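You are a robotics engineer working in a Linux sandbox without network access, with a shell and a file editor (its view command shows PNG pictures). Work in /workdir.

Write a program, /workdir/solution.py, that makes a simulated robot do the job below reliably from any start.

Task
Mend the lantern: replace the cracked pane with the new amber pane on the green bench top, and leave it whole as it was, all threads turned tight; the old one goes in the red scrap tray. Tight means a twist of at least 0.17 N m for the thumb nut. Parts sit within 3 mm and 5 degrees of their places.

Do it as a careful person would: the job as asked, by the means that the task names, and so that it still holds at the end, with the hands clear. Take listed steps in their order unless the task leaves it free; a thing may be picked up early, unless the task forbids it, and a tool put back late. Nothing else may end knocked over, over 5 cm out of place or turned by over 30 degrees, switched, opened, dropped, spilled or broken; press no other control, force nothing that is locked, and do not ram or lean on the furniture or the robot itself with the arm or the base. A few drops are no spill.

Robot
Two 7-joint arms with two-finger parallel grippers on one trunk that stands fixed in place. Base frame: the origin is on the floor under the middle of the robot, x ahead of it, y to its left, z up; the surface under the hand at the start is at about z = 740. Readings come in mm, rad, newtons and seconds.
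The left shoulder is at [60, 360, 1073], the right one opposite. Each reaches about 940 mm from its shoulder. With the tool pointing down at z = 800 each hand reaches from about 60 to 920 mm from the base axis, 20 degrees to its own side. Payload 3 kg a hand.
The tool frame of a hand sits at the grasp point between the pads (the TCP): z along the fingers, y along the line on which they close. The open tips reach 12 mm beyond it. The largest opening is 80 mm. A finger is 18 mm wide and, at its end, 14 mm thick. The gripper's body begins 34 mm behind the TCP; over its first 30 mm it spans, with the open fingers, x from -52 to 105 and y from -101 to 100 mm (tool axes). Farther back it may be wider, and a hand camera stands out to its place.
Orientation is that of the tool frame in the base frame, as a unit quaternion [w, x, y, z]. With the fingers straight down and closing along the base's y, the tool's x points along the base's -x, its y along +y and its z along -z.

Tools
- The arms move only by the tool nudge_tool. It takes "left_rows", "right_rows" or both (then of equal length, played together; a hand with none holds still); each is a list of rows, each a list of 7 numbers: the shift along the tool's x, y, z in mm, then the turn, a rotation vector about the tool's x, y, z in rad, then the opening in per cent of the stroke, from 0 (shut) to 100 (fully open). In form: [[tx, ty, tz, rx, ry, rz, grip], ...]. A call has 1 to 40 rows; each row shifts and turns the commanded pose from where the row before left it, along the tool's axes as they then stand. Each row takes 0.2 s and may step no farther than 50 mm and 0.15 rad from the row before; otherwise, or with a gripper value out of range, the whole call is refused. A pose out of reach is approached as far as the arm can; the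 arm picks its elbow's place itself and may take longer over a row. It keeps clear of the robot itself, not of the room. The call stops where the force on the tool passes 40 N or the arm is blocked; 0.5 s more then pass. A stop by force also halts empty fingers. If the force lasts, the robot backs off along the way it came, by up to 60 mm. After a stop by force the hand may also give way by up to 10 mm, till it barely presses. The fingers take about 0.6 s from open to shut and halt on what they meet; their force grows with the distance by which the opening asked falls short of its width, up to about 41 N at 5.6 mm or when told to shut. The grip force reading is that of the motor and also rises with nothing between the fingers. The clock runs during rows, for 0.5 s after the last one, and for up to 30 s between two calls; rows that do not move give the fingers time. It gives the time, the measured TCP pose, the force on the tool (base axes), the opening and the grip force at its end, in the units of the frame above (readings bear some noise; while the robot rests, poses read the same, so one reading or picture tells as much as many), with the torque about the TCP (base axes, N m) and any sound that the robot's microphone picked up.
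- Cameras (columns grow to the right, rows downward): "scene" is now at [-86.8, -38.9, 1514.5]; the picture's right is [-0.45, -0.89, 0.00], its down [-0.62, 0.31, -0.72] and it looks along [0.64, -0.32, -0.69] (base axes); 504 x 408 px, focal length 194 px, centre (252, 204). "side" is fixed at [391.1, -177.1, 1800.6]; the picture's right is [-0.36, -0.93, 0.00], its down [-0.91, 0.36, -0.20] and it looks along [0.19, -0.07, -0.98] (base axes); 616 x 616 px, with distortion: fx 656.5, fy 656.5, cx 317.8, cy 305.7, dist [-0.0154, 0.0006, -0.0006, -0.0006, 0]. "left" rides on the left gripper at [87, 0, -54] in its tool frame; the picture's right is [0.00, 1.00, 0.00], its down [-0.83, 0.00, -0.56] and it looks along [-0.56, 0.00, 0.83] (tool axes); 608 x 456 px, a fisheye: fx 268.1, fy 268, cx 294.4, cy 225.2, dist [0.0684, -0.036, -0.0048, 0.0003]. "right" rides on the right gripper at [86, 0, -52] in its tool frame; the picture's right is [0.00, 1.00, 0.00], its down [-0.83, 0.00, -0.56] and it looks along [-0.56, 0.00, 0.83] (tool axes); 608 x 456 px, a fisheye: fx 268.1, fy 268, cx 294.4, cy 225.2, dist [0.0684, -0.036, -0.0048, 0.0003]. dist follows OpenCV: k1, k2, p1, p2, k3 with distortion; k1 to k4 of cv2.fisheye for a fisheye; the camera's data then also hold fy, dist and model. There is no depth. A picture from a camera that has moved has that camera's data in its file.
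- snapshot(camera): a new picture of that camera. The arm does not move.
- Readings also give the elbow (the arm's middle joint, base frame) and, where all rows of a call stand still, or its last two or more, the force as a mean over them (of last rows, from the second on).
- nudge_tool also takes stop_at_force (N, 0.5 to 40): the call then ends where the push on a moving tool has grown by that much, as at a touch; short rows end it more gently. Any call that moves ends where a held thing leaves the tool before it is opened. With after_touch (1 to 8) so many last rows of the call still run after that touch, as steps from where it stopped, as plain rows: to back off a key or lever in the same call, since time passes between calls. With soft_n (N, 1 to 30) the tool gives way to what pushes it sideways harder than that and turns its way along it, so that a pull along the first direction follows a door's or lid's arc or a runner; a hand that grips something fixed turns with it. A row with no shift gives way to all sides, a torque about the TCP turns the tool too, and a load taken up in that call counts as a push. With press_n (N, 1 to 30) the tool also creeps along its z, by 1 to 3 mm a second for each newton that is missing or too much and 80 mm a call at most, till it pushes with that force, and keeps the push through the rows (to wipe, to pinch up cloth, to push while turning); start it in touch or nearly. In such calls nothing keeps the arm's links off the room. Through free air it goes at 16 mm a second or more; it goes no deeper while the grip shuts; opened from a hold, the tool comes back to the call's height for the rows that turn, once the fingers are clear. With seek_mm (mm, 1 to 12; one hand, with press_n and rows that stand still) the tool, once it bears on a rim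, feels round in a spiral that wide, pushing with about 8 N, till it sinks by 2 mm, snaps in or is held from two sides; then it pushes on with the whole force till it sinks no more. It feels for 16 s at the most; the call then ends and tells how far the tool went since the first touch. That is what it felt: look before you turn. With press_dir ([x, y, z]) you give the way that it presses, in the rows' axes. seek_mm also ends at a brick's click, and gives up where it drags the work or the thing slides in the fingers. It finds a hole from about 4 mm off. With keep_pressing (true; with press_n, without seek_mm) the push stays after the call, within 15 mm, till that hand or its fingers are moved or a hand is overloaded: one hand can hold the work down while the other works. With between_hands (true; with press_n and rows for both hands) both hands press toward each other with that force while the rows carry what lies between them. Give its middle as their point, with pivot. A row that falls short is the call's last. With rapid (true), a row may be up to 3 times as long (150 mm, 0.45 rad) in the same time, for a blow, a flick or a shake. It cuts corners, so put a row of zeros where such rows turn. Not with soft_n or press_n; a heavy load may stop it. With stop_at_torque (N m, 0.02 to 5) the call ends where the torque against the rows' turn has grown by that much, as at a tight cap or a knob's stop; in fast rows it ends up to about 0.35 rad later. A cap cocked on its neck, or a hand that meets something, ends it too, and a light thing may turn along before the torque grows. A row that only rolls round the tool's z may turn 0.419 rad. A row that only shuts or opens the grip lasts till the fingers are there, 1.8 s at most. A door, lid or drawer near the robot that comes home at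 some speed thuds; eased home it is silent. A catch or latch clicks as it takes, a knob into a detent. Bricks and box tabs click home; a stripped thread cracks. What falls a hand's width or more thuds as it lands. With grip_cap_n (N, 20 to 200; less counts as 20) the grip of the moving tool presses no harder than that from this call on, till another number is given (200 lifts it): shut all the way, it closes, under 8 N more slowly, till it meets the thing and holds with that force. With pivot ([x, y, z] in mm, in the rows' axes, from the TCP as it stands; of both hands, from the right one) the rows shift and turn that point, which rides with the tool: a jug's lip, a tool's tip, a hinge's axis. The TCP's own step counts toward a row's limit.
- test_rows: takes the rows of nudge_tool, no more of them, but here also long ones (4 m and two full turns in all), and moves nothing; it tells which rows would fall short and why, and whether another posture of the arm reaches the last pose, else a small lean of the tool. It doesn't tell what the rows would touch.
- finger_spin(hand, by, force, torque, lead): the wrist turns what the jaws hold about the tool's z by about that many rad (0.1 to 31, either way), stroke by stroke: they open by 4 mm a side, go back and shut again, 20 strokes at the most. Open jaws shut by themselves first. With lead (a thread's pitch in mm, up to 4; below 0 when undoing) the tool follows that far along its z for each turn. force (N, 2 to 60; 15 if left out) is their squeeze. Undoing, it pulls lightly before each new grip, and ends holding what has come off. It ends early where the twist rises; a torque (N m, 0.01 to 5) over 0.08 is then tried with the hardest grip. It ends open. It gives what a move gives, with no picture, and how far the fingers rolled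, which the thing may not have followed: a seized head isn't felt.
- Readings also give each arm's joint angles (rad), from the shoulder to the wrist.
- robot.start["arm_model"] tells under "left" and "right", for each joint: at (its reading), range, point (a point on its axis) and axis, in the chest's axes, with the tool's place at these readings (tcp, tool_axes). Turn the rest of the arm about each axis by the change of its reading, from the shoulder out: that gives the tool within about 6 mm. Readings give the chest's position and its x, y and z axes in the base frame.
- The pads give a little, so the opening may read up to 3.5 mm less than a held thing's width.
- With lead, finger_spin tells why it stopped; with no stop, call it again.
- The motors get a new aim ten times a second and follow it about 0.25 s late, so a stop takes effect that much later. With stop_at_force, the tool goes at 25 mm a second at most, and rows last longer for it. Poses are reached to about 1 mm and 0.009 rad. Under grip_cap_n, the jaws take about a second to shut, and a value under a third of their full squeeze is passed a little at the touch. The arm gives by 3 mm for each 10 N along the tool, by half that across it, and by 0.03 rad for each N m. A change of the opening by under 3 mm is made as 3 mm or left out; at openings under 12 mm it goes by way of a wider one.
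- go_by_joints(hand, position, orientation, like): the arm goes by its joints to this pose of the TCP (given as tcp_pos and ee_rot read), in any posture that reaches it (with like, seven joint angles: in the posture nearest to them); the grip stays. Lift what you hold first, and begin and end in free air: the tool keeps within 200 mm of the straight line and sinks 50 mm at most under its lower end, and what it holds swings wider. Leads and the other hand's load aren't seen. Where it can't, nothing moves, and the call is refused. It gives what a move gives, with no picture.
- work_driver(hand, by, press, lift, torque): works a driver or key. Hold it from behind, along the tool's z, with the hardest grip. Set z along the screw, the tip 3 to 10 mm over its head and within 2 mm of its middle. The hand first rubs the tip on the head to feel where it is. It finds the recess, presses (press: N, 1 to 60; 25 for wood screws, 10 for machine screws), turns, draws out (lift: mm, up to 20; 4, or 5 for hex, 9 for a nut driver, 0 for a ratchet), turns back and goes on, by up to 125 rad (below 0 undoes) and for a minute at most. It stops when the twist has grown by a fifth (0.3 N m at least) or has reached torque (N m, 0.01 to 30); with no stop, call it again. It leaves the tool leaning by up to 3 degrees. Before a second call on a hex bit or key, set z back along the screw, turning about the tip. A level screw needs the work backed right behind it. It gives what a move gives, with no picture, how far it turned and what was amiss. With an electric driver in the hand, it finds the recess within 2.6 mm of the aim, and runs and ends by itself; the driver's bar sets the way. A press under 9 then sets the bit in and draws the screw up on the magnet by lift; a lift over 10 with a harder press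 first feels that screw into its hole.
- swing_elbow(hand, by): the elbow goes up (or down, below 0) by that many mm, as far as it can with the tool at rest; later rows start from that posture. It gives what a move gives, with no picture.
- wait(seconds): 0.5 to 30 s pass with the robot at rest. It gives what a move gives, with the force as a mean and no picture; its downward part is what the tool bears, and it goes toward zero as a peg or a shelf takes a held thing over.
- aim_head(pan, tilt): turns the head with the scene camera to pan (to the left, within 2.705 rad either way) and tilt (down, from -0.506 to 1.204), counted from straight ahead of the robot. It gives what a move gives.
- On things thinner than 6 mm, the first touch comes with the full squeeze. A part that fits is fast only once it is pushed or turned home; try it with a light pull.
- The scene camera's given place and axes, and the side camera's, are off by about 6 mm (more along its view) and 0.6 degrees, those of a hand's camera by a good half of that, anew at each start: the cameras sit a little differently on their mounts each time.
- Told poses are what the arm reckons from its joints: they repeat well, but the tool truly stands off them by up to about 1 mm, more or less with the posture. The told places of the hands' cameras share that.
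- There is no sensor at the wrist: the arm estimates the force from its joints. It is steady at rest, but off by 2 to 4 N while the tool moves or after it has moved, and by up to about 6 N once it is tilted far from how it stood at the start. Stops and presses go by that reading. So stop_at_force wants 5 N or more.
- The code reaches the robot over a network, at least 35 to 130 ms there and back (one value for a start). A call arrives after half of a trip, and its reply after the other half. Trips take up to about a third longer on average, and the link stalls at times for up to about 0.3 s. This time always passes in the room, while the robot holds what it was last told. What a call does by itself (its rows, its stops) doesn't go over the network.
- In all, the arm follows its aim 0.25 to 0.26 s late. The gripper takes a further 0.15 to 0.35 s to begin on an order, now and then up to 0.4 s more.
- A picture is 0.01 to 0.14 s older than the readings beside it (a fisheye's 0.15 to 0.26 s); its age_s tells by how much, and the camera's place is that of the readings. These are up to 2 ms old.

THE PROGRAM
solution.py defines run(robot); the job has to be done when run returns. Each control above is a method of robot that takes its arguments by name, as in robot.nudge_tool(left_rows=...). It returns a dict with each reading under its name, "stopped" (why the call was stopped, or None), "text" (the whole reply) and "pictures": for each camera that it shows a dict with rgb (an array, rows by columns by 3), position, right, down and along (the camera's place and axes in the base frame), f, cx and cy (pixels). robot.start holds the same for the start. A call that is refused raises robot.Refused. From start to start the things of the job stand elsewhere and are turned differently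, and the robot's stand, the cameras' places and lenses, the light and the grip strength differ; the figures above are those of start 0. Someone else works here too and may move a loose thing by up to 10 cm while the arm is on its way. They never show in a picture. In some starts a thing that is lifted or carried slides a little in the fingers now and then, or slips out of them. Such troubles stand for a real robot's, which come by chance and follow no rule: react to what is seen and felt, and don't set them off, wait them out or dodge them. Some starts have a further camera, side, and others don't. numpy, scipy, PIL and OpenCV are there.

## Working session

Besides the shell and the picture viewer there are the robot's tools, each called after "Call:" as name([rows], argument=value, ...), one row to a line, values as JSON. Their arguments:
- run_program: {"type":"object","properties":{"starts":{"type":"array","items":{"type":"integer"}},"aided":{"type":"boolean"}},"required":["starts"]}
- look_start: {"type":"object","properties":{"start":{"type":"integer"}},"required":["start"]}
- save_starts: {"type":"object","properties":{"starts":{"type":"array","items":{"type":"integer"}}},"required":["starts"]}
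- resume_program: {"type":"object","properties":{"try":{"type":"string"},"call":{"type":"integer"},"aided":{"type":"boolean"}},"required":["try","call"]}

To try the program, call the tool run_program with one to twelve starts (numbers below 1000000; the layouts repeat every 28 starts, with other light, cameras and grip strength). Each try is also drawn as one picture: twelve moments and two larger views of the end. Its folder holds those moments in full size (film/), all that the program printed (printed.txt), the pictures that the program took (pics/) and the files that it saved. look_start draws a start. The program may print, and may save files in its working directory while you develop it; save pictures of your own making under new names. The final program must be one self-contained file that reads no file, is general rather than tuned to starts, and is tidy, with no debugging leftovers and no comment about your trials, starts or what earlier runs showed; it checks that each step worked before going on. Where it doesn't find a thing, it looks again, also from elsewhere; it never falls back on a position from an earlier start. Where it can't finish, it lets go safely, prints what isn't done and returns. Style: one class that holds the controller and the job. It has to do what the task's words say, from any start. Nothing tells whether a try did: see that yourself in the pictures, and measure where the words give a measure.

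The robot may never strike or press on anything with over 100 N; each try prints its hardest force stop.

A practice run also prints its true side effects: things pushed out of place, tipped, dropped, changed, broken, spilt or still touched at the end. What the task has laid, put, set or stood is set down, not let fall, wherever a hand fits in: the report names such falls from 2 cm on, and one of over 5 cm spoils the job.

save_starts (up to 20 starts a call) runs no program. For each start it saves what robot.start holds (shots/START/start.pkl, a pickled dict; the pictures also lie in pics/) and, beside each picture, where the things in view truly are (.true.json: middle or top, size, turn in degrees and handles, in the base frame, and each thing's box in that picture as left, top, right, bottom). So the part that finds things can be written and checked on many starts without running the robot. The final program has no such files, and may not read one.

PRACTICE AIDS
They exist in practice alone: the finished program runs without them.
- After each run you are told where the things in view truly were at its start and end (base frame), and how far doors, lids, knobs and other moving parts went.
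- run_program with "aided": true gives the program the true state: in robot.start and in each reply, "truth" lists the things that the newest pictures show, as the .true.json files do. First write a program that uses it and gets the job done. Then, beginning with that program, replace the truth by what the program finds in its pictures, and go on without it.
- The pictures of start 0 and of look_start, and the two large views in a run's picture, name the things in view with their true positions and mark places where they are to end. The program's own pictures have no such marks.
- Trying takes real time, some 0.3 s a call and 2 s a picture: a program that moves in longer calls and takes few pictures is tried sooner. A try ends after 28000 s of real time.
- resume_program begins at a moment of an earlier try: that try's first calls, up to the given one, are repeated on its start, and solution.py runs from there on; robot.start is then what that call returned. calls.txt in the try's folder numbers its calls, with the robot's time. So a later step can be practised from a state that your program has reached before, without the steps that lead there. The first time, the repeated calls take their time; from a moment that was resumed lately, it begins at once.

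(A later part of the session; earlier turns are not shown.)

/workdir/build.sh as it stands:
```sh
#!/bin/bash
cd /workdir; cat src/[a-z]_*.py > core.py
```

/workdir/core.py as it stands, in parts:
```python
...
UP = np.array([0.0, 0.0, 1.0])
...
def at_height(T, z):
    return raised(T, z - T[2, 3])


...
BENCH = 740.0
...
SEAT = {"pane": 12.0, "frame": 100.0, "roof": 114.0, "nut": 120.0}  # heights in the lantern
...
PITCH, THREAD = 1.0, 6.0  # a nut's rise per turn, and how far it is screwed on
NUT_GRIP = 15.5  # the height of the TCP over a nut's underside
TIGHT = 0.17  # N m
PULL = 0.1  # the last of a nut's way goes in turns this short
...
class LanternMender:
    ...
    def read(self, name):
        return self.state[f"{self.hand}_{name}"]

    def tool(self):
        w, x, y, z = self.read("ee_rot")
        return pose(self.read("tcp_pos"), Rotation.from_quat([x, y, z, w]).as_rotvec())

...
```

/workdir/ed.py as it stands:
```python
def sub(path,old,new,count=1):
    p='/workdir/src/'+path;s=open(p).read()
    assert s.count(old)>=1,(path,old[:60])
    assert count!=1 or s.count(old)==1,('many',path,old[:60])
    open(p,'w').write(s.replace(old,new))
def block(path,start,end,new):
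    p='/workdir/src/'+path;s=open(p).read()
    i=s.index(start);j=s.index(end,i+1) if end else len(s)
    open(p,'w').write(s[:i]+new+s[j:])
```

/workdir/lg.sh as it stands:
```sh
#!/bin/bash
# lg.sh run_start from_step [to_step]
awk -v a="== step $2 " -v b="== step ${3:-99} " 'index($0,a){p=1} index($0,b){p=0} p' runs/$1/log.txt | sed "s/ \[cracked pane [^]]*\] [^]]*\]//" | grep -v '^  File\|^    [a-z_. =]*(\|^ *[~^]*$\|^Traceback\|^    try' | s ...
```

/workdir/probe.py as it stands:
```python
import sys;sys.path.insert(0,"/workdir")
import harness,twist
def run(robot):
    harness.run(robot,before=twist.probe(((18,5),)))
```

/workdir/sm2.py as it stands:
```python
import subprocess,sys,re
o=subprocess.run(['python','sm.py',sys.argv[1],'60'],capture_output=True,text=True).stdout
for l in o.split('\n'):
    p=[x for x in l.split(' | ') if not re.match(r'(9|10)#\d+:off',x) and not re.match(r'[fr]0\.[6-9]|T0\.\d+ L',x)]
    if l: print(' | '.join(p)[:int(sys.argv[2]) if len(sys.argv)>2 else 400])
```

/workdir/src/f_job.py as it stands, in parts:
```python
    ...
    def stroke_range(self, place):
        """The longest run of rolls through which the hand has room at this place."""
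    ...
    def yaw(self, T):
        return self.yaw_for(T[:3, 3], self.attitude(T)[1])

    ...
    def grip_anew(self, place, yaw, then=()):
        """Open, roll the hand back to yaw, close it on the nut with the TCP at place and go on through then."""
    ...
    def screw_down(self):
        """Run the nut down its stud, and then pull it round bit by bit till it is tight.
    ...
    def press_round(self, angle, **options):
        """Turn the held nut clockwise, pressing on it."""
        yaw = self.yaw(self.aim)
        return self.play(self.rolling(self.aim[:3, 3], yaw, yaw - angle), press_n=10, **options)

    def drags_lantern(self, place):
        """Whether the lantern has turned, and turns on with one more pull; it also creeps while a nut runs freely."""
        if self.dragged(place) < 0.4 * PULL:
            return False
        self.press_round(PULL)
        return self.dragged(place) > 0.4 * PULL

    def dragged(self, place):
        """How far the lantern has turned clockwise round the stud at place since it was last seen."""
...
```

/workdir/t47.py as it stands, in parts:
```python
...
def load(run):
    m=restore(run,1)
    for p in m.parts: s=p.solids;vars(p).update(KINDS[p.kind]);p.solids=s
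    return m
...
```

```bash
cd /workdir && cat > tq2.py <<'EOF'
import glob,re,sys,numpy as np
allp=[]
for f in sorted(sum([glob.glob(f'runs/{r}_*/log.txt') for r in sys.argv[1:]],[])):
    t=open(f).read()
    for b in t.split('@ start')[1:]:
        b='@ start'+b.split('> let_go')[0]
        R=[(m[0],*map(float,m[1:])) for m in re.findall(r'@ (\w+) hand (\S+) nut (\S+) lan (\S+) rel (\S+) nz \S+ z (\S+) Mz (\S+)',b)]
        idle=np.median([float(x) for x in re.findall(r"stop_at_torque': 0.4.*?Mz(\S+)",b)] or 0)
        w=lambda r:(R[0][4]-r[4]+180)%360-180
        P=[r for r in R if r[0]=='pull'];X=[r for r in R if r[0]=='P18']
        d=[float(x) for x in re.findall(r'< dragged (\S+)',b)]
        print(f.split('/')[1][9:],'D' if d and d[-1]>.04 else 'S',len(P),'drift',int(P[0][3]-R[0][3]),'drag',int(P[-1][3]-P[0][3]),'w',*[f'{w(r):.0f}' for r in P[-14:]],'|',*[f'{w(r):.0f}' for r in X[-1:]])
        allp+=[(w(r),r[6]-idle,w(r)-w(q)) for q,r in zip(P,P[1:])]
A=np.array(allp)
for lo in range(-30,90,6):
    s=A[(A[:,0]>=lo)&(A[:,0]<lo+6)]
    if len(s): print(lo,len(s),s[:,1].mean().round(2),s[:,1].std().round(2),'adv',s[:,2].mean().round(1))
EOF
python tq2.py 059
```

```text
140 S 30 drift 0 drag 0 w 24 25 29 33 33 34 35 35 35 35 36 36 36 36 | 37
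140 S 28 drift -2 drag -3 w 31 31 32 32 32 32 33 33 34 34 34 34 34 35 | 38
141 S 34 drift 1 drag -2 w 29 30 30 33 33 33 33 34 34 34 34 35 35 37 | 38
141 S 33 drift 0 drag -1 w 31 36 38 39 39 39 40 40 40 40 39 39 40 40 | 42
142 S 33 drift 0 drag -12 w 39 39 39 39 42 42 43 43 43 43 43 44 44 44 | 44
142 D 22 drift 0 drag -9 w -1 5 10 16 21 22 23 23 24 30 35 39 39 41 | 42
143 S 26 drift 0 drag -1 w 12 17 21 26 31 35 36 36 37 37 38 38 38 38 | 40
143 S 27 drift 1 drag -1 w 19 24 29 32 36 39 39 39 39 39 39 39 40 41 | 41
144 S 27 drift -1 drag 1 w 19 19 19 23 25 27 31 34 37 38 38 39 39 39 | 39
144 S 30 drift 1 drag -1 w 34 35 35 35 35 36 39 40 40 40 41 41 41 41 | 43
145 S 41 drift 0 drag -10 w 40 41 41 41 42 42 42 42 42 43 43 44 44 44 | 44
145 D 22 drift 0 drag -9 w 0 5 10 14 16 18 20 25 29 33 37 40 40 40 | 41
150 S 45 drift 0 drag -11 w 44 44 44 44 45 45 45 45 45 44 45 45 46 46 | 46
150 D 28 drift -2 drag -7 w 30 30 31 31 31 32 36 37 37 37 36 36 37 38 | 38
152 S 35 drift 0 drag -1 w 38 38 39 39 39 40 40 40 40 42 41 42 42 42 | 43
152 S 33 drift 0 drag -1 w 37 37 37 37 37 38 38 38 38 38 38 39 39 39 | 40
-30 15 0.05 0.06 adv 6.0
-24 19 0.02 0.06 adv 5.6
-18 17 0.04 0.06 adv 5.8
-12 19 0.03 0.07 adv 5.7
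-6 17 0.05 0.06 adv 5.5
0 19 0.04 0.08 adv 5.7
6 17 0.09 0.06 adv 5.0
12 25 0.14 0.1 adv 4.1
18 32 0.19 0.12 adv 2.7
24 32 0.24 0.1 adv 2.9
30 69 0.3 0.12 adv 1.6
36 116 0.32 0.15 adv 0.7
42 45 0.31 0.12 adv 0.4
```

```bash
cd /workdir && cat > tq3.py <<'EOF'
import glob,re,sys,numpy as np
for f in sorted(sum([glob.glob(f'runs/{r}/log.txt') for r in sys.argv[1:]],[])):
    t=open(f).read()
    for b in t.split('@ start')[1:]:
        b='@ start'+b.split('> let_go')[0]
        R=[(m[0],*map(float,m[1:])) for m in re.findall(r'@ (\w+) hand (\S+) nut (\S+) lan (\S+) rel (\S+) nz \S+ z (\S+) Mz (\S+)',b)]
        idle=np.median([float(x) for x in re.findall(r"stop_at_torque': 0.4.*?Mz(\S+)",b)] or 0)
        w=lambda r:(R[0][4]-r[4]+180)%360-180
        P=[r for r in R if r[0] in('pull',)];o=[]
        for q,r in zip(P,P[1:]):
            if w(r)>6: o.append(('/ ' if abs(abs(q[1]-r[1])-5.7)>3 else '')+f"{w(r):.0f}"+(f"({q[3]-r[3]:.0f})" if abs(q[3]-r[3])>.5 else '')+f":{(r[6]-idle)*100:.0f}")
        print(f.split('/')[1][9:],*o)
EOF
python tq3.py '059_*'
```

```text
140 8:1 13:-3 15:-2 16:6 19:6 24:21 25:11 29:19 33:26 / 33:17 34:20 35:24 35:20 35:21 / 35:-1 36:32 36:27 36:7 36:22
140 9:9 14:14 18:17 23:24 28:29 31:33 31:32 32:36 / 32:14 32:14 32(2):36 33:34 33:28 34:20 / 34:9 34:20 34:30 34:39 35:26
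141 12:4 17:1 19:6 19:-5 19:9 22:17 27:32 / 29:26 29:18 29:11 29:3 29:22 30:33 30:39 33:34 / 33(1):31 33:28 33:24 34:14 34:25 34:26 34:23 35:24 35(1):32 37:41
141 10:14 16:20 21:20 25:26 26:24 26:12 26:2 26:26 31:24 36:34 38:46 39:29 39:36 39:40 / 40:-4 40:8 40:32 40:26 39(1):29 39:34 40:36 40:12
142 10:9 16:20 21:28 27:30 32:30 37:47 38:48 39:35 39:23 39:7 39:6 39:34 39(4):39 42:39 42(3):25 43:50 43:52 / 43(5):39 43:32 43:27 44:15 44:17 44:30
142 10:23 16:29 21:43 22:38 23:15 23:33 24:48 30:55 35:52 39:65 39(5):45 41(4):43
143 8:3 8:10 12:4 17:5 21:-1 26:29 31:51 35:49 36(1):51 36:40 37:49 / 37:38 38:27 38:30 38:19 38:13
143 10:10 13:10 16:25 19:28 24:21 29:17 32:26 36:28 39:43 / 39(1):33 39:34 39:22 39:8 39:16 39:50 40:46 41:39
144 10:3 15:26 19:24 19:31 19:7 23:11 25:25 27:33 31:18 34:43 37:40 38:38 / 38(-1):14 39:20 39:36 39:50
144 8:8 13:11 19:19 25:23 30:42 34:52 34:42 35:23 35:27 35:2 35:26 36:72 39(1):43 40:46 40:48 40:31 / 41:17 41:-8 41:6 41:26
145 10:17 16:31 21:34 22:32 22:22 25:30 26:31 30:37 34:43 36(1):49 39:54 40(1):64 40(1):47 40:42 40:21 40:20 / 41:2 40(1):41 41(1):54 41:51 41:33 42:9 42:11 42:6 42:33 42(5):35 43:37 43:36 44:17 44:27 44:33
145 10:10 14:14 16:18 18:20 20:16 25:18 29:36 33:49 37:55 40:30 / 40(5):20 40(4):48
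150 8:12 14:16 20:29 26:31 30:46 32:35 32:23 32:29 33:30 33:37 33:29 36:38 39:27 41(1):46 42:52 42:33 42:36 42:22 43:32 42(1):54 43(1):49 44:38 44:25 44:14 44:21 / 45:26 45:20 45:16 45:22 45:32 44(4):38 45:27 45(4):45 46:45 46:31
150 9:12 15:13 19(1):33 25:35 30:43 30:40 31:24 31:11 31:7 32:52 36(1):50 / 37(-1):28 37:27 37:21 36(1):17 36:18 37(2):33 38(3):48
152 10:6 15:12 19:11 20:8 20:2 23:12 24:12 28:29 32:43 35:30 38:52 38:31 / 38:18 39:44 39:34 39:26 40:22 40:20 40:6 40:40 42:46 41(1):38 42:40 42:22 42:16
152 10:10 15:30 16:16 17:18 17:20 20:22 25:32 30:34 35:42 37:48 36(1):32 37:32 37:30 37:24 / 37:26 37:22 38:22 38:22 38:15 38:24 38:30 38:34 39:42 39:42 39:36
```

```bash
cd /workdir && cat > e26.py <<'EOF'
from ed import *
F='f_job.py'
block(F,'    def screw_down(','    def press_round(','''    def screw_down(self):
        """Run the nut down its stud, and then pull it round bit by bit till it is tight.

        One reading of the twist tells little, and its offset is learnt while the nut runs freely.
        The nut is tight once several readings in a row are at twice TIGHT. If they get over TIGHT
        only, two grips have to slip on it, or it has to drag the pressed-down lantern round."""
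        place = at_height(self.tool() @ self.hold, BENCH + SEAT["nut"] + NUT_GRIP)[:3, 3]
        low, high = self.stroke_range(place)
        turns, spent, wary, slips, idle, twists = 0.0, True, 0, 0, [], []

        def twist_over(least, readings):
            return sum(twists[-readings:]) > readings * least

        while turns < THREAD / PITCH + 2:
            if spent:
                self.grip_anew(place + max(0, THREAD - turns * PITCH) * UP, high)
            before, to_go = self.yaw(self.aim), (THREAD / PITCH - 0.15 - turns) * 2 * np.pi
            if to_go > PULL and wary <= 0:
                wary, twists = 0 if self.press_round(min(before - low, to_go), stop_at_torque=0.4) else 12, []
                idle += [] if wary else [self.read("moment")[2]]
            else:
                if not twists:
                    self.dragged(place)  # the lantern also creeps while the nut runs freely
                self.press_round(PULL)
                twists.append(self.read("moment")[2] - np.median(idle or 0))
                wary -= not twist_over(TIGHT, 1)
            sunk = self.tool()[2, 3] < place[2] - 1.8
            slips += sunk and twist_over(TIGHT, 6)
            if twist_over(2.2 * TIGHT, 4) or slips == 2 or (twist_over(TIGHT, 3) and self.dragged(place) > PULL / 2):
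                return
            turns += (before - self.yaw(self.aim)) / (2 * np.pi)
            spent = sunk or self.yaw(self.aim) - low < PULL
        raise RuntimeError("a thumb nut doesn't get tight")

''')
block(F,'    def drags_lantern(','    def dragged(','')
EOF
python e26.py && ./build.sh && sed -i 's/twist.probe(((18,5),))/twist.probe(())/' probe.py && cp probe.py solution.py && sed -i "s/'|',\*\[f'{w(r):.0f}' for r in X\[-1:\]\])/'Mz',*[f'{(r[6]-idle)*100:.0f}' for r in P[-4:]])/; s/for r in P\[-14:\]\]/for r in P[-3:]]/" tq2.py
```

```text
(no output)
```

Call:
run_program(starts=[146,147,148,149,151,153,154,155,170,173,178,162], aided=true)

```text
start 146: the program ran to its end; ended at 729 s after 398 calls; force stops 0; side effects: none; picture: runs/060_start146/film.png
truly, at the start (base frame, mm): white lantern middle [635.0, -247.0, 807.0], turned -119.0 degrees; amber pane middle [610.0, -292.0, 795.0], turned -29.0 degrees; amber pane middle [620.0, -555.0, 791.0], turned -90.0 degrees; lantern frame middle [635.0, -247.0, 847.0], turned -119.0 degrees; lantern roof middle [635.0, -247.0, 878.0], turned -119.0 degrees; thumb nut middle [615.0, -176.0, 871.0], turned -119.0 degrees; thumb nut middle [655.0, -317.0, 871.0], turned -119.0 degrees; cracked pane middle [590.0, -221.0, 795.0], turned -119.0 degrees; red scrap tray top [483.0, -490.0, 744.0], turned -20.0 degrees; red scrap tray middle [483.0, -490.0, 752.0], turned -20.0 degrees
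truly, at the end (base frame, mm): white lantern middle [637.0, -247.0, 807.0], turned -119.0 degrees; amber pane middle [663.0, -201.0, 795.0], turned -29.0 degrees; amber pane middle [612.0, -292.0, 795.0], turned -29.0 degrees; amber pane middle [592.0, -221.0, 795.0], turned 61.0 degrees; lantern frame middle [638.0, -246.0, 847.0], turned -119.0 degrees; lantern roof middle [637.0, -246.0, 878.0], turned -119.0 degrees; thumb nut middle [617.0, -176.0, 871.0], turned -143.0 degrees; thumb nut middle [657.0, -318.0, 871.0], turned -130.0 degrees; cracked pane middle [480.0, -499.0, 746.0], turned 160.0 degrees; red scrap tray top [481.0, -493.0, 744.0], turned -20.0 degrees; red scrap tray middle [481.0, -493.0, 752.0], turned -20.0 degrees
truly, parts that move: light switch rocker turns from -7 (shut) to 7 (open) degrees: 7 at the start, 7 to 7 on the way, 7 at the end
The lantern is mended.

start 147: the program ran to its end; ended at 773 s after 432 calls; force stops 0; side effects: none; picture: runs/060_start147/film.png
truly, at the start (base frame, mm): white lantern middle [422.0, -163.0, 807.0], turned -131.0 degrees; amber pane middle [456.0, -124.0, 795.0], turned -41.0 degrees; amber pane middle [387.0, -202.0, 795.0], turned -41.0 degrees; amber pane middle [520.0, -505.0, 791.0], turned -90.0 degrees; lantern frame middle [422.0, -163.0, 847.0], turned -131.0 degrees; lantern roof middle [422.0, -163.0, 878.0], turned -131.0 degrees; thumb nut middle [417.0, -89.0, 871.0], turned -131.0 degrees; thumb nut middle [426.0, -236.0, 871.0], turned -131.0 degrees; cracked pane middle [382.0, -129.0, 795.0], turned -131.0 degrees; red scrap tray top [392.0, -396.0, 744.0], turned 174.0 degrees; leaflet middle [686.0, -42.0, 885.0], turned -93.0 degrees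; red scrap tray middle [392.0, -396.0, 752.0], turned 174.0 degrees
truly, at the end (base frame, mm): white lantern middle [420.0, -162.0, 807.0], turned -130.0 degrees; amber pane middle [453.0, -121.0, 795.0], turned -39.0 degrees; amber pane middle [386.0, -202.0, 795.0], turned -39.0 degrees; amber pane middle [380.0, -128.0, 795.0], turned 50.0 degrees; lantern frame middle [420.0, -162.0, 847.0], turned -129.0 degrees; lantern roof middle [420.0, -162.0, 878.0], turned -129.0 degrees; thumb nut middle [413.0, -89.0, 871.0], turned -87.0 degrees; thumb nut middle [427.0, -235.0, 871.0], turned -63.0 degrees; cracked pane middle [394.0, -386.0, 746.0], turned 174.0 degrees; red scrap tray top [392.0, -396.0, 744.0], turned 174.0 degrees; red scrap tray middle [392.0, -396.0, 752.0], turned 174.0 degrees
The lantern is mended.

start 148: the program ran to its end; ended at 788 s after 413 calls; force stops 0; side effects: none; picture: runs/060_start148/film.png
truly, at the start (base frame, mm): white lantern middle [569.0, 240.0, 807.0], turned -90.0 degrees; amber pane middle [569.0, 188.0, 795.0], turned 0.0 degrees; amber pane middle [866.0, 11.0, 791.0], turned -45.0 degrees; lantern frame middle [569.0, 240.0, 847.0], turned -90.0 degrees; lantern roof middle [569.0, 240.0, 878.0], turned -90.0 degrees; thumb nut middle [517.0, 293.0, 871.0], turned -90.0 degrees; thumb nut middle [621.0, 188.0, 871.0], turned -90.0 degrees; cracked pane middle [517.0, 241.0, 795.0], turned -90.0 degrees; red scrap tray top [699.0, -25.0, 744.0], turned -135.0 degrees; red scrap tray middle [699.0, -25.0, 752.0], turned -135.0 degrees; leaflet middle [711.0, 419.0, 885.0], turned -38.0 degrees
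truly, at the end (base frame, mm): white lantern middle [568.0, 241.0, 807.0], turned -91.0 degrees; amber pane middle [566.0, 189.0, 795.0], turned -1.0 degrees; amber pane middle [515.0, 243.0, 795.0], turned -92.0 degrees; lantern frame middle [567.0, 242.0, 847.0], turned -92.0 degrees; lantern roof middle [567.0, 242.0, 878.0], turned -91.0 degrees; thumb nut middle [517.0, 295.0, 871.0], turned 20.0 degrees; thumb nut middle [618.0, 188.0, 871.0], turned 29.0 degrees; cracked pane middle [700.0, -23.0, 746.0], turned -31.0 degrees; red scrap tray top [699.0, -26.0, 744.0], turned -135.0 degrees; light switch rocker middle [520.0, 732.0, 1193.0], turned to 7.0 degrees (shut -7.0, open 7.0)
truly, parts that move: light switch rocker turns from -7 (shut) to 7 (open) degrees: 7 at the start, 7 to 7 on the way, 7 at the end
The lantern is mended.

start 149: the program ran to its end; ended at 447 s after 195 calls; force stops 0; side effects: none; picture: runs/060_start149/film.png
truly, at the start (base frame, mm): white lantern middle [669.0, 48.0, 807.0], turned -33.0 degrees; amber pane middle [698.0, 91.0, 795.0], turned -33.0 degrees; amber pane middle [626.0, 76.0, 795.0], turned 57.0 degrees; amber pane middle [866.0, -60.0, 791.0], turned -45.0 degrees; lantern frame middle [669.0, 48.0, 847.0], turned -33.0 degrees; lantern roof middle [669.0, 48.0, 878.0], turned -33.0 degrees; thumb nut middle [597.0, 33.0, 871.0], turned -33.0 degrees; thumb nut middle [741.0, 63.0, 871.0], turned -33.0 degrees; cracked pane middle [641.0, 4.0, 795.0], turned -33.0 degrees; red scrap tray top [778.0, -170.0, 744.0], turned -45.0 degrees; leaflet middle [670.0, 388.0, 885.0], turned -48.0 degrees; red scrap tray middle [778.0, -170.0, 752.0], turned -45.0 degrees
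truly, at the end (base frame, mm): white lantern middle [670.0, 48.0, 807.0], turned -33.0 degrees; amber pane middle [698.0, 92.0, 795.0], turned -33.0 degrees; amber pane middle [626.0, 76.0, 795.0], turned 57.0 degrees; amber pane middle [714.0, 20.0, 795.0], turned 57.0 degrees; amber pane middle [793.0, -171.0, 751.0], turned 52.0 degrees; lantern frame middle [373.0, 232.0, 747.0], turned -30.0 degrees; lantern roof middle [517.0, 135.0, 764.0], turned -30.0 degrees; thumb nut middle [629.0, 216.0, 751.0], turned -151.0 degrees; thumb nut middle [516.0, -9.0, 751.0], turned 131.0 degrees; cracked pane middle [784.0, -172.0, 746.0], turned -120.0 degrees; red scrap tray top [778.0, -170.0, 744.0], turned -45.0 degrees; light switch rocker middle [520.0, 662.0, 1193.0], turned to 7.0 degrees (shut -7.0, open 7.0); leaflet middle [670.0, 388.0, 885.0], turned -48.0 degrees
truly, parts that move: light switch rocker turns from -7 (shut) to 7 (open) degrees: 7 at the start, 7 to 7 on the way, 7 at the end
Stopped: the arm can't get to where it has to go. Not done: put in the new pane, put on the frame, put on the roof, screw on the first nut, screw on the second nut, draw back.
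The arm stays where it is: the arm can't get to where it has to go.

start 151: the program ran to its end; ended at 849 s after 472 calls; force stops 0; side effects: none; picture: runs/060_start151/film.png
truly, at the start (base frame, mm): white lantern middle [668.0, 91.0, 807.0], turned -89.0 degrees; amber pane middle [666.0, 143.0, 795.0], turned 1.0 degrees; amber pane middle [669.0, 39.0, 795.0], turned 1.0 degrees; amber pane middle [866.0, 11.0, 791.0], turned -45.0 degrees; lantern frame middle [668.0, 91.0, 847.0], turned -89.0 degrees; lantern roof middle [668.0, 91.0, 878.0], turned -89.0 degrees; thumb nut middle [614.0, 142.0, 871.0], turned -89.0 degrees; thumb nut middle [721.0, 40.0, 871.0], turned -89.0 degrees; cracked pane middle [615.0, 90.0, 795.0], turned -89.0 degrees; red scrap tray top [778.0, -99.0, 744.0], turned -45.0 degrees; leaflet middle [697.0, 407.0, 885.0], turned -52.0 degrees; red scrap tray middle [778.0, -99.0, 752.0], turned -45.0 degrees
truly, at the end (base frame, mm): white lantern middle [647.0, 79.0, 807.0], turned -105.0 degrees; amber pane middle [660.0, 130.0, 795.0], turned -15.0 degrees; amber pane middle [633.0, 29.0, 795.0], turned -15.0 degrees; amber pane middle [597.0, 93.0, 795.0], turned -105.0 degrees; lantern frame middle [647.0, 79.0, 847.0], turned -105.0 degrees; lantern roof middle [647.0, 79.0, 878.0], turned -105.0 degrees; thumb nut middle [610.0, 143.0, 871.0], turned 36.0 degrees; thumb nut middle [684.0, 16.0, 871.0], turned 32.0 degrees; cracked pane middle [784.0, -96.0, 746.0], turned -75.0 degrees; red scrap tray top [778.0, -99.0, 744.0], turned -45.0 degrees; leaflet middle [697.0, 407.0, 885.0], turned -52.0 degrees
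The lantern is mended.

start 153: the program ran to its end; ended at 771 s after 423 calls; force stops 0; side effects: none; picture: runs/060_start153/film.png
truly, at the start (base frame, mm): white lantern middle [635.0, 135.0, 807.0], turned -54.0 degrees; amber pane middle [605.0, 177.0, 795.0], turned 36.0 degrees; amber pane middle [666.0, 93.0, 795.0], turned 36.0 degrees; amber pane middle [866.0, -60.0, 791.0], turned -45.0 degrees; lantern frame middle [635.0, 135.0, 847.0], turned -54.0 degrees; lantern roof middle [635.0, 135.0, 878.0], turned -54.0 degrees; thumb nut middle [563.0, 146.0, 871.0], turned -54.0 degrees; thumb nut middle [708.0, 123.0, 871.0], turned -54.0 degrees; cracked pane middle [593.0, 104.0, 795.0], turned -54.0 degrees; red scrap tray top [778.0, -170.0, 744.0], turned -45.0 degrees; leaflet middle [666.0, 402.0, 885.0], turned -40.0 degrees; red scrap tray middle [778.0, -170.0, 752.0], turned -45.0 degrees
truly, at the end (base frame, mm): white lantern middle [636.0, 135.0, 807.0], turned -56.0 degrees; amber pane middle [606.0, 178.0, 795.0], turned 34.0 degrees; amber pane middle [665.0, 92.0, 795.0], turned 34.0 degrees; amber pane middle [593.0, 106.0, 795.0], turned -56.0 degrees; lantern frame middle [635.0, 135.0, 847.0], turned -56.0 degrees; lantern roof middle [636.0, 135.0, 878.0], turned -56.0 degrees; thumb nut middle [563.0, 149.0, 871.0], turned 54.0 degrees; thumb nut middle [708.0, 121.0, 871.0], turned 47.0 degrees; cracked pane middle [781.0, -171.0, 746.0], turned -119.0 degrees; red scrap tray top [778.0, -170.0, 744.0], turned -45.0 degrees; leaflet middle [666.0, 402.0, 885.0], turned -40.0 degrees
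The lantern is mended.

start 154: the program ran to its end; ended at 905 s after 508 calls; force stops 0; side effects: none; picture: runs/060_start154/film.png
truly, at the start (base frame, mm): white lantern middle [539.0, -212.0, 807.0], turned -75.0 degrees; amber pane middle [525.0, -162.0, 795.0], turned 15.0 degrees; amber pane middle [552.0, -262.0, 795.0], turned 15.0 degrees; amber pane middle [570.0, -555.0, 791.0], turned -90.0 degrees; lantern frame middle [539.0, -212.0, 847.0], turned -75.0 degrees; lantern roof middle [539.0, -212.0, 878.0], turned -75.0 degrees; thumb nut middle [475.0, -176.0, 871.0], turned -75.0 degrees; thumb nut middle [602.0, -248.0, 871.0], turned -75.0 degrees; cracked pane middle [488.0, -226.0, 795.0], turned -75.0 degrees; red scrap tray top [445.0, -496.0, 744.0], turned 168.0 degrees; red scrap tray middle [445.0, -496.0, 752.0], turned 168.0 degrees; leaflet middle [734.0, -123.0, 885.0], turned -89.0 degrees
truly, at the end (base frame, mm): white lantern middle [542.0, -211.0, 807.0], turned -73.0 degrees; amber pane middle [526.0, -160.0, 795.0], turned 17.0 degrees; amber pane middle [557.0, -260.0, 795.0], turned 17.0 degrees; amber pane middle [492.0, -226.0, 795.0], turned -73.0 degrees; lantern frame middle [541.0, -211.0, 847.0], turned -72.0 degrees; lantern roof middle [542.0, -211.0, 878.0], turned -72.0 degrees; thumb nut middle [477.0, -176.0, 871.0], turned -61.0 degrees; thumb nut middle [607.0, -245.0, 871.0], turned -53.0 degrees; cracked pane middle [448.0, -486.0, 746.0], turned -12.0 degrees; red scrap tray top [445.0, -496.0, 744.0], turned 168.0 degrees; red scrap tray middle [445.0, -496.0, 752.0], turned 168.0 degrees
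The lantern is mended.

start 155: the program ran to its end; ended at 989 s after 585 calls; force stops 0; side effects: none; picture: runs/060_start155/film.png
truly, at the start (base frame, mm): white lantern middle [593.0, -220.0, 807.0], turned -61.0 degrees; amber pane middle [568.0, -175.0, 795.0], turned 29.0 degrees; amber pane middle [618.0, -266.0, 795.0], turned 29.0 degrees; amber pane middle [570.0, -605.0, 791.0], turned -90.0 degrees; lantern frame middle [593.0, -220.0, 847.0], turned -61.0 degrees; lantern roof middle [593.0, -220.0, 878.0], turned -61.0 degrees; thumb nut middle [522.0, -200.0, 871.0], turned -61.0 degrees; thumb nut middle [664.0, -240.0, 871.0], turned -61.0 degrees; cracked pane middle [547.0, -246.0, 795.0], turned -61.0 degrees; red scrap tray top [423.0, -524.0, 744.0], turned -47.0 degrees; leaflet middle [769.0, -150.0, 885.0], turned -90.0 degrees; red scrap tray middle [423.0, -524.0, 752.0], turned -47.0 degrees; light switch rocker middle [835.0, 150.0, 1193.0], turned to 7.0 degrees (shut -7.0, open 7.0)
truly, at the end (base frame, mm): white lantern middle [597.0, -219.0, 807.0], turned -63.0 degrees; amber pane middle [573.0, -172.0, 795.0], turned 27.0 degrees; amber pane middle [621.0, -265.0, 795.0], turned 27.0 degrees; amber pane middle [551.0, -243.0, 795.0], turned -63.0 degrees; lantern frame middle [597.0, -218.0, 847.0], turned -63.0 degrees; lantern roof middle [597.0, -218.0, 878.0], turned -63.0 degrees; thumb nut middle [527.0, -196.0, 871.0], turned -1.0 degrees; thumb nut middle [667.0, -241.0, 871.0], turned 128.0 degrees; cracked pane middle [417.0, -533.0, 746.0], turned -32.0 degrees; red scrap tray top [421.0, -527.0, 744.0], turned -47.0 degrees; red scrap tray middle [421.0, -527.0, 752.0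], turned -47.0 degrees
truly, parts that move: light switch rocker turns from -7 (shut) to 7 (open) degrees: 7 at the start, 7 to 7 on the way, 7 at the end
The lantern is mended.

start 170: the program ran to its end; ended at 739 s after 401 calls; force stops 0; side effects: none; picture: runs/060_start170/film.png
truly, at the start (base frame, mm): white lantern middle [512.0, -215.0, 807.0], turned -75.0 degrees; amber pane middle [498.0, -165.0, 795.0], turned 15.0 degrees; amber pane middle [525.0, -266.0, 795.0], turned 15.0 degrees; amber pane middle [620.0, -555.0, 791.0], turned -90.0 degrees; lantern frame middle [512.0, -215.0, 847.0], turned -75.0 degrees; lantern roof middle [512.0, -215.0, 878.0], turned -75.0 degrees; thumb nut middle [448.0, -178.0, 871.0], turned -75.0 degrees; thumb nut middle [575.0, -252.0, 871.0], turned -75.0 degrees; cracked pane middle [461.0, -229.0, 795.0], turned -75.0 degrees; red scrap tray top [477.0, -440.0, 744.0], turned 138.0 degrees; leaflet middle [712.0, -220.0, 885.0], turned -85.0 degrees; red scrap tray middle [477.0, -440.0, 752.0], turned 138.0 degrees
truly, at the end (base frame, mm): white lantern middle [513.0, -216.0, 807.0], turned -75.0 degrees; amber pane middle [500.0, -165.0, 795.0], turned 15.0 degrees; amber pane middle [463.0, -229.0, 795.0], turned 105.0 degrees; lantern frame middle [513.0, -215.0, 847.0], turned -75.0 degrees; lantern roof middle [513.0, -215.0, 878.0], turned -75.0 degrees; thumb nut middle [450.0, -179.0, 871.0], turned -48.0 degrees; thumb nut middle [577.0, -253.0, 871.0], turned -38.0 degrees; cracked pane middle [472.0, -450.0, 746.0], turned 153.0 degrees; red scrap tray top [475.0, -444.0, 744.0], turned 138.0 degrees; red scrap tray middle [475.0, -444.0, 752.0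], turned 138.0 degrees
The lantern is mended.

start 173: the program ran to its end; ended at 787 s after 515 calls; force stops 0; side effects: none; picture: runs/060_start173/film.png
truly, at the start (base frame, mm): white lantern middle [610.0, 149.0, 807.0], turned -65.0 degrees; amber pane middle [588.0, 196.0, 795.0], turned 25.0 degrees; amber pane middle [632.0, 101.0, 795.0], turned 25.0 degrees; amber pane middle [866.0, -60.0, 791.0], turned -45.0 degrees; lantern frame middle [610.0, 149.0, 847.0], turned -65.0 degrees; lantern roof middle [610.0, 149.0, 878.0], turned -65.0 degrees; thumb nut middle [541.0, 174.0, 871.0], turned -65.0 degrees; thumb nut middle [679.0, 123.0, 871.0], turned -65.0 degrees; cracked pane middle [563.0, 127.0, 795.0], turned -65.0 degrees; red scrap tray top [694.0, -102.0, 744.0], turned 130.0 degrees; leaflet middle [682.0, 389.0, 885.0], turned -41.0 degrees; red scrap tray middle [694.0, -102.0, 752.0], turned 130.0 degrees; light switch rocker middle [520.0, 662.0, 1193.0], turned to 7.0 degrees (shut -7.0, open 7.0)
truly, at the end (base frame, mm): white lantern middle [612.0, 149.0, 807.0], turned -70.0 degrees; amber pane middle [631.0, 99.0, 795.0], turned 20.0 degrees; amber pane middle [564.0, 131.0, 795.0], turned -70.0 degrees; lantern frame middle [612.0, 148.0, 847.0], turned -70.0 degrees; lantern roof middle [612.0, 149.0, 878.0], turned -70.0 degrees; thumb nut middle [546.0, 179.0, 871.0], turned 35.0 degrees; thumb nut middle [679.0, 118.0, 871.0], turned 37.0 degrees; cracked pane middle [685.0, -109.0, 746.0], turned -50.0 degrees; red scrap tray top [689.0, -106.0, 744.0], turned 130.0 degrees; light switch rocker middle [520.0, 662.0, 1193.0], turned to 7.0 degrees (shut -7.0, open 7.0); leaflet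 middle [682.0, 389.0, 885.0], turned -41.0 degrees
truly, parts that move: light switch rocker turns from -7 (shut) to 7 (open) degrees: 7 at the start, 7 to 7 on the way, 7 at the end
The lantern is mended.

start 178: the program ran to its end; ended at 894 s after 530 calls; force stops 0; side effects: none; picture: runs/060_start178/film.png
truly, at the start (base frame, mm): white lantern middle [616.0, 270.0, 807.0], turned -9.0 degrees; amber pane middle [565.0, 278.0, 795.0], turned 81.0 degrees; amber pane middle [668.0, 262.0, 795.0], turned 81.0 degrees; amber pane middle [866.0, 11.0, 791.0], turned -45.0 degrees; lantern frame middle [616.0, 270.0, 847.0], turned -9.0 degrees; lantern roof middle [616.0, 270.0, 878.0], turned -9.0 degrees; thumb nut middle [556.0, 227.0, 871.0], turned -9.0 degrees; thumb nut middle [676.0, 313.0, 871.0], turned -9.0 degrees; cracked pane middle [608.0, 219.0, 795.0], turned -9.0 degrees; red scrap tray top [772.0, -61.0, 744.0], turned 120.0 degrees; red scrap tray middle [772.0, -61.0, 752.0], turned 120.0 degrees; leaflet middle [700.0, 452.0, 885.0], turned -44.0 degrees; light switch rocker middle [520.0, 732.0, 1193.0], turned to 7.0 degrees (shut -7.0, open 7.0)
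truly, at the end (base frame, mm): white lantern middle [611.0, 279.0, 807.0], turned -17.0 degrees; amber pane middle [560.0, 294.0, 795.0], turned 73.0 degrees; amber pane middle [660.0, 264.0, 795.0], turned 73.0 degrees; amber pane middle [595.0, 230.0, 795.0], turned -17.0 degrees; lantern frame middle [610.0, 279.0, 847.0], turned -17.0 degrees; lantern roof middle [610.0, 279.0, 878.0], turned -17.0 degrees; thumb nut middle [546.0, 245.0, 871.0], turned 104.0 degrees; thumb nut middle [676.0, 314.0, 871.0], turned 127.0 degrees; cracked pane middle [765.0, -64.0, 746.0], turned -60.0 degrees; red scrap tray top [767.0, -63.0, 744.0], turned 120.0 degrees; light switch rocker middle [520.0, 732.0, 1193.0], turned to 7.0 degrees (shut -7.0, open 7.0)
truly, parts that move: light switch rocker turns from -7 (shut) to 7 (open) degrees: 7 at the start, 7 to 7 on the way, 7 at the end
The lantern is mended.

start 162: the program ran to its end; ended at 797 s after 504 calls; force stops 0; side effects: none; picture: runs/060_start162/film.png
truly, at the start (base frame, mm): white lantern middle [440.0, -191.0, 807.0], turned -88.0 degrees; amber pane middle [438.0, -139.0, 795.0], turned 2.0 degrees; amber pane middle [441.0, -243.0, 795.0], turned 2.0 degrees; amber pane middle [570.0, -505.0, 791.0], turned -90.0 degrees; lantern frame middle [440.0, -191.0, 847.0], turned -88.0 degrees; lantern roof middle [440.0, -191.0, 878.0], turned -88.0 degrees; thumb nut middle [386.0, -141.0, 871.0], turned -88.0 degrees; thumb nut middle [493.0, -242.0, 871.0], turned -88.0 degrees; cracked pane middle [388.0, -193.0, 795.0], turned -88.0 degrees; red scrap tray top [448.0, -467.0, 744.0], turned -14.0 degrees; red scrap tray middle [448.0, -467.0, 752.0], turned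 -14.0 degrees; leaflet middle [703.0, -61.0, 885.0], turned -79.0 degrees
truly, at the end (base frame, mm): white lantern middle [440.0, -190.0, 807.0], turned -89.0 degrees; amber pane middle [440.0, -139.0, 795.0], turned 1.0 degrees; amber pane middle [441.0, -243.0, 795.0], turned 1.0 degrees; amber pane middle [388.0, -191.0, 795.0], turned 91.0 degrees; lantern frame middle [441.0, -190.0, 847.0], turned -89.0 degrees; lantern roof middle [440.0, -191.0, 878.0], turned -89.0 degrees; thumb nut middle [387.0, -139.0, 871.0], turned -106.0 degrees; thumb nut middle [492.0, -242.0, 871.0], turned -87.0 degrees; cracked pane middle [452.0, -455.0, 746.0], turned 166.0 degrees; red scrap tray top [448.0, -467.0, 744.0], turned -14.0 degrees; red scrap tray middle [448.0, -467.0, 752.0], turned -14.0 degrees
The lantern is mended.
```

```bash
cd /workdir && python tq2.py 060; python sm2.py 060
```

```text
146 S 21 drift -1 drag 0 w 33 33 33 Mz 42 26 20 32
146 S 22 drift 0 drag 0 w 29 31 33 Mz 20 22 34 46
147 S 34 drift 0 drag 0 w 37 37 37 Mz 31 28 32 14
147 S 25 drift 1 drag -1 w 34 34 35 Mz 22 22 20 14
148 S 36 drift 0 drag 0 w 38 38 39 Mz 34 43 28 53
148 S 15 drift 1 drag 0 w 17 22 27 Mz 36 36 36 46
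151 D 26 drift 0 drag -15 w 37 37 38 Mz -10 32 14 12
151 S 34 drift 1 drag -3 w 35 36 38 Mz 18 34 52 48
153 S 20 drift -1 drag 0 w 33 36 36 Mz 22 42 38 50
153 S 21 drift -1 drag -1 w 29 33 37 Mz 19 52 53 45
154 S 26 drift 0 drag -1 w 36 35 35 Mz 41 33 33 16
154 S 32 drift 0 drag -1 w 39 39 39 Mz 36 42 31 41
155 S 28 drift 0 drag -1 w 40 41 40 Mz 33 45 44 30
155 S 25 drift 0 drag -1 w 32 33 33 Mz 43 43 32 34
162 S 34 drift 0 drag -2 w 38 39 38 Mz 28 30 28 25
162 S 50 drift 1 drag -1 w 41 41 41 Mz 36 26 23 -21
170 S 31 drift 0 drag -1 w 35 35 35 Mz 14 6 20 32
170 S 16 drift 0 drag 0 w 22 27 31 Mz 26 46 35 65
173 S 42 drift 0 drag -2 w 42 42 42 Mz 24 15 19 21
173 S 45 drift -1 drag -3 w 39 39 40 Mz 22 22 32 42
178 S 19 drift -1 drag 0 w 35 36 36 Mz 34 36 56 32
178 S 33 drift -7 drag -2 w 35 35 36 Mz 14 42 34 21
-30 23 0.01 0.09 adv 5.7
-24 23 0.03 0.1 adv 5.8
-18 22 0.02 0.1 adv 5.7
-12 23 0.03 0.1 adv 5.7
-6 25 0.05 0.1 adv 5.5
0 24 0.08 0.12 adv 5.2
6 24 0.08 0.08 adv 5.4
12 35 0.15 0.09 adv 4.4
18 39 0.21 0.09 adv 3.4
24 52 0.23 0.11 adv 2.8
30 125 0.25 0.13 adv 1.0
36 117 0.25 0.15 adv 0.5
42 6 0.26 0.1 adv 0.2
start146 p0.70
start147 6#164:seek | p0.91 | 10#340:seek 
start148 T0.40 L0.40 | p0.88
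start149 T0.55 L0.55 | 6#166:off [ 7.86 -0.28 -0.76] tilt 0 18 | 6#169:("the arm can't get to where it has to go") put_on sea | 6#172:off [ 5.29 10.3 -0.77] tilt 41 38 | 6#174:off [-9.53 7.08 -0.61] tilt 18 0 | 6#176:off [-8.22 -7.98 -0.82] tilt 18 0 | 6#180:off [ 5.44 9.7 -0.64] tilt 41 38 
start151 T0.35 L0.35 | p0.43 | 9#225:seek | 10#348:nut z751 e1.2 t0/0 q1.61 | 10#360:seek
start153 T0.55 L0.55 | p0.77 | 8#198:Astray('the roof slipped out of the fingers') put_on pick_up lift | r0.27 | 8#215:roof z764 e0.3 t0/0 q1.65
start154 6#173:seek | 6#175:lowerF | 6#177:off [ 1.04 -5.52 0.79] tilt 6 0 | 6#183:lowerF | 6#185:off [ 2.04 6.3 -0.5 ] tilt 6 0 | p0.59 | r0.00 | 8#233:Astray("the roof doesn't sit in its place") put_on | 8#250:roof z878 e0.7 t0/0 q1.64 S 11
start155 6#231:seek | p0.80 | 10#383:Astray('a thumb nut slipped out of the fingers') put_on pick_up li | 10#400:nut z751 e0.4 t0/0 q2.09 
start162 6#165:seek | p0.41 | 10#344:seek 
start170 p0.61 | 9#214:seek 
start173 T0.55 L0.55 | p0.87
start178 T0.45 L0.45 | p0.45 | 9#266:seek
```

```bash
cd /workdir && python tq3.py 060_start151; W=220 ./lg.sh 060_start149 6 | head -48
```

```text
151 12:4 17:-3 20:26 21:20 21:22 25:20 29:14 33:34 36:30 37:28 37:26 37:-10 / 37(5):32 37(5):14 38(5):12
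151 7:12 13:10 18:16 23(1):30 29:38 33:20 33:18 33:11 34:16 34:6 34:14 34:28 34(1):38 35:34 35:18 / 35(1):34 36:52 38:48
== step 6 put in the new pane call 149 t 355 real 410 cpu 31
 > take the new pane
    awkward tip0.55 lean0.55 cam0.52 G[-33.   0.  77.] stretch708 cpu0.6
  #152 [364] 34  p[830.3, -23.6, 855.4] F[-1.2, 0.2, -0.5] Mz0.13 w21.6 q7 -3.285
  #153 snap
    fit pane 1v share 0.65 n104 (867.0,-61.1,748.0 -45.1) moved[ 1.28 -0.76  0.  ] err[ 1.03 -1.07  0.5 ] -0.1
  #154 [366] 2  p[834.0, -28.1, 847.3] F[-0.7, 0.4, 0.4] Mz0.13 w21.6 q7 -3.288
  #155 [367] 6 SF p[843.5, -37.5, 824.9] F[-0.4, -0.1, 0.5] Mz0.13 w21.6 q7 -3.349
  #156 [369] 1  p[843.5, -37.4, 824.9] F[-0.5, 0.1, 0.7] Mz0.13 w4.4 q7 -3.349
 > lift
  #157 [370] 5  p[843.7, -38.0, 860.7] F[0.9, 0.8, 0.4] Mz0.08 w4.4 q7 -3.327
 > regrasp
  #159 [378] 25  p[516.1, 263.6, 847.1] F[1.0, -0.2, -0.6] Mz0.1 w4.4 q7 -2.395
  #160 snap
 > check_hold 
    hold [-11.5   -0.    83.01] [0.0, -0.55, 0.0]
  #161 [380] 5 SF p[516.2, 263.6, 824.8] F[0.7, 0.1, -0.7] Mz0.18 w4.4 q7 -2.346
  #162 [382] 7 SF p[516.0, 264.0, 817.3] F[1.5, 0.7, 0.3] Mz0.09 w4.4 q7 -2.33 row 6: force
  #163 [383] 3 SF p[516.0, 264.0, 817.2] F[1.5, -0.1, 0.6] Mz0.08 w4.4 q7 -2.327 row 3: force
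  #164 [384] 1  p[516.0, 264.0, 817.2] F[0.9, 0.0, -0.5] Mz0.08 w12.4 q7 -2.327
  #165 [386] 7  p[529.4, 264.2, 817.8] F[0.0, 0.1, 0.2] Mz0.06 w12.4 q7 -2.587
  #166 [388] 4  p[529.4, 264.2, 817.6] F[0.0, 0.1, 0.2] Mz0.06 w4.4 q7 -2.585
    HELD off [ 7.86 -0.28 -0.76] tilt 0 18
  #167 snap
    pane_shift -3.25 true [ 7.96 -0.3  42.59]
 > lift
  #168 [389] 5  p[519.0, 264.2, 851.2] F[-0.5, -0.7, 0.9] Mz0.09 w4.4 q7 -2.66
 > seat
  #169 [396] 27  p[569.6, 5.8, 989.9] F[0.8, 0.0, -0.6] Mz-0.07 w4.4 q7 0.094
EXC RuntimeError("the arm can't get to where it has to go") put_on seat travel
 > give_up
 > lay_in_tray
  #172 [401] 21  p[760.7, -153.4, 848.6] F[0.7, 0.6, 0.2] Mz0.15 w4.4 q7 -1.82
    HELD off [ 5.29 10.3  -0.77] tilt 41 38
  #173 snap
    fit tray 1v share 0.37 n140 (778.9,-169.6,740.0 -45.0) moved[ 1.04 -1.15  0.  ] err[0.86 0.36 0.5 ] -0.0
    search red 0.59@778,-168,740/-43 0.37@755,-163,740/-135 0.32@800,-188,740/-43
    fit tray 1v share 0.36 n138 (778.9,-169.6,740.0 -45.0) moved[ 1.05 -1.15  0.  ] err[0.86 0.35 0.5 ] -0.0
    fit tray 1v share 0.31 n128 (751.9,-161.0,740.0 -135.1) moved[-3.46  2.49  0.  ] err[-26.14   9.     0.5 ] -0.1
 > find the scrap tray 
  #174 [408] 26  p[681.4, -96.6, 1040.3] F[0.4, 0.2, -1.4] Mz0.05 w4.4 q7 -0.236
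    HELD off [-9.53  7.08 -0.61] tilt 18 0
  #175 snap
  #176 [412] 15  p[622.4, -179.0, 1039.5] F[0.6, 0.5, -1.1] Mz0.01 w4.4 q7 1.312
    HELD off [-8.22 -7.98 -0.82] tilt 18 0
  #177 snap
    search red 0.68@775,-168,740/-43 0.41@753,-148,740/-43 0.41@798,-188,740/-43
    fit tray 2v share 0.60 n606 (777.9,-170.9,740.0 -44.9) moved[ 2.59 -2.38  0.  ] err[-0.09 -0.88  0.5 ] 0.1
```

```bash
cd /workdir && ls runs/060_start149; sed -n '158,171p' runs/060_start149/calls.txt | cut -c1-260; python - <<'EOF'
import pickle,numpy as np,core
for k in (5,6):
    ck=pickle.load(open(f'runs/060_start149/ck{k}.pkl','rb'));s=ck['vars']['state'];print(s['left_joint angles'],s['left_elbow'],s['left_tcp_pos'])
m=ck['start']['arm_model']['left'];print(m['range'])
EOF
```

```text
calls.txt
ck0.pkl
ck1.pkl
ck2.pkl
ck3.pkl
ck4.pkl
ck5.pkl
ck6.pkl
film
film.png
fits.pkl
log.txt
pics
printed.txt
see.pkl
solution.py
158 371.0 s test_rows
159 378.3 s nudge_tool
160 378.4 s snapshot
161 380.1 s nudge_tool
162 382.0 s nudge_tool
163 383.2 s nudge_tool
164 384.3 s nudge_tool
165 385.8 s nudge_tool
166 387.6 s nudge_tool
167 387.7 s snapshot
168 389.4 s nudge_tool
169 395.7 s nudge_tool
170 396.1 s test_rows
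171 396.2 s test_rows
[0.23, 0.185, -0.002, 2.85, -0.058, 0.108, -0.232] [194.9, 327.8, 1368.9] [399.6, 276.6, 788.5]
[0.553, 0.892, 0.138, 1.047, -0.108, 1.216, 0.044] [307.0, 194.0, 1208.0] [681.3, -97.6, 940.7]
[[-2.86234, 2.86234], [-1.72788, 1.72788], [-2.86234, 2.86234], [0.10472, 3.03687], [-2.86234, 2.86234], [-0.57596, 3.12414], [-3.64774, 2.07694]]
```

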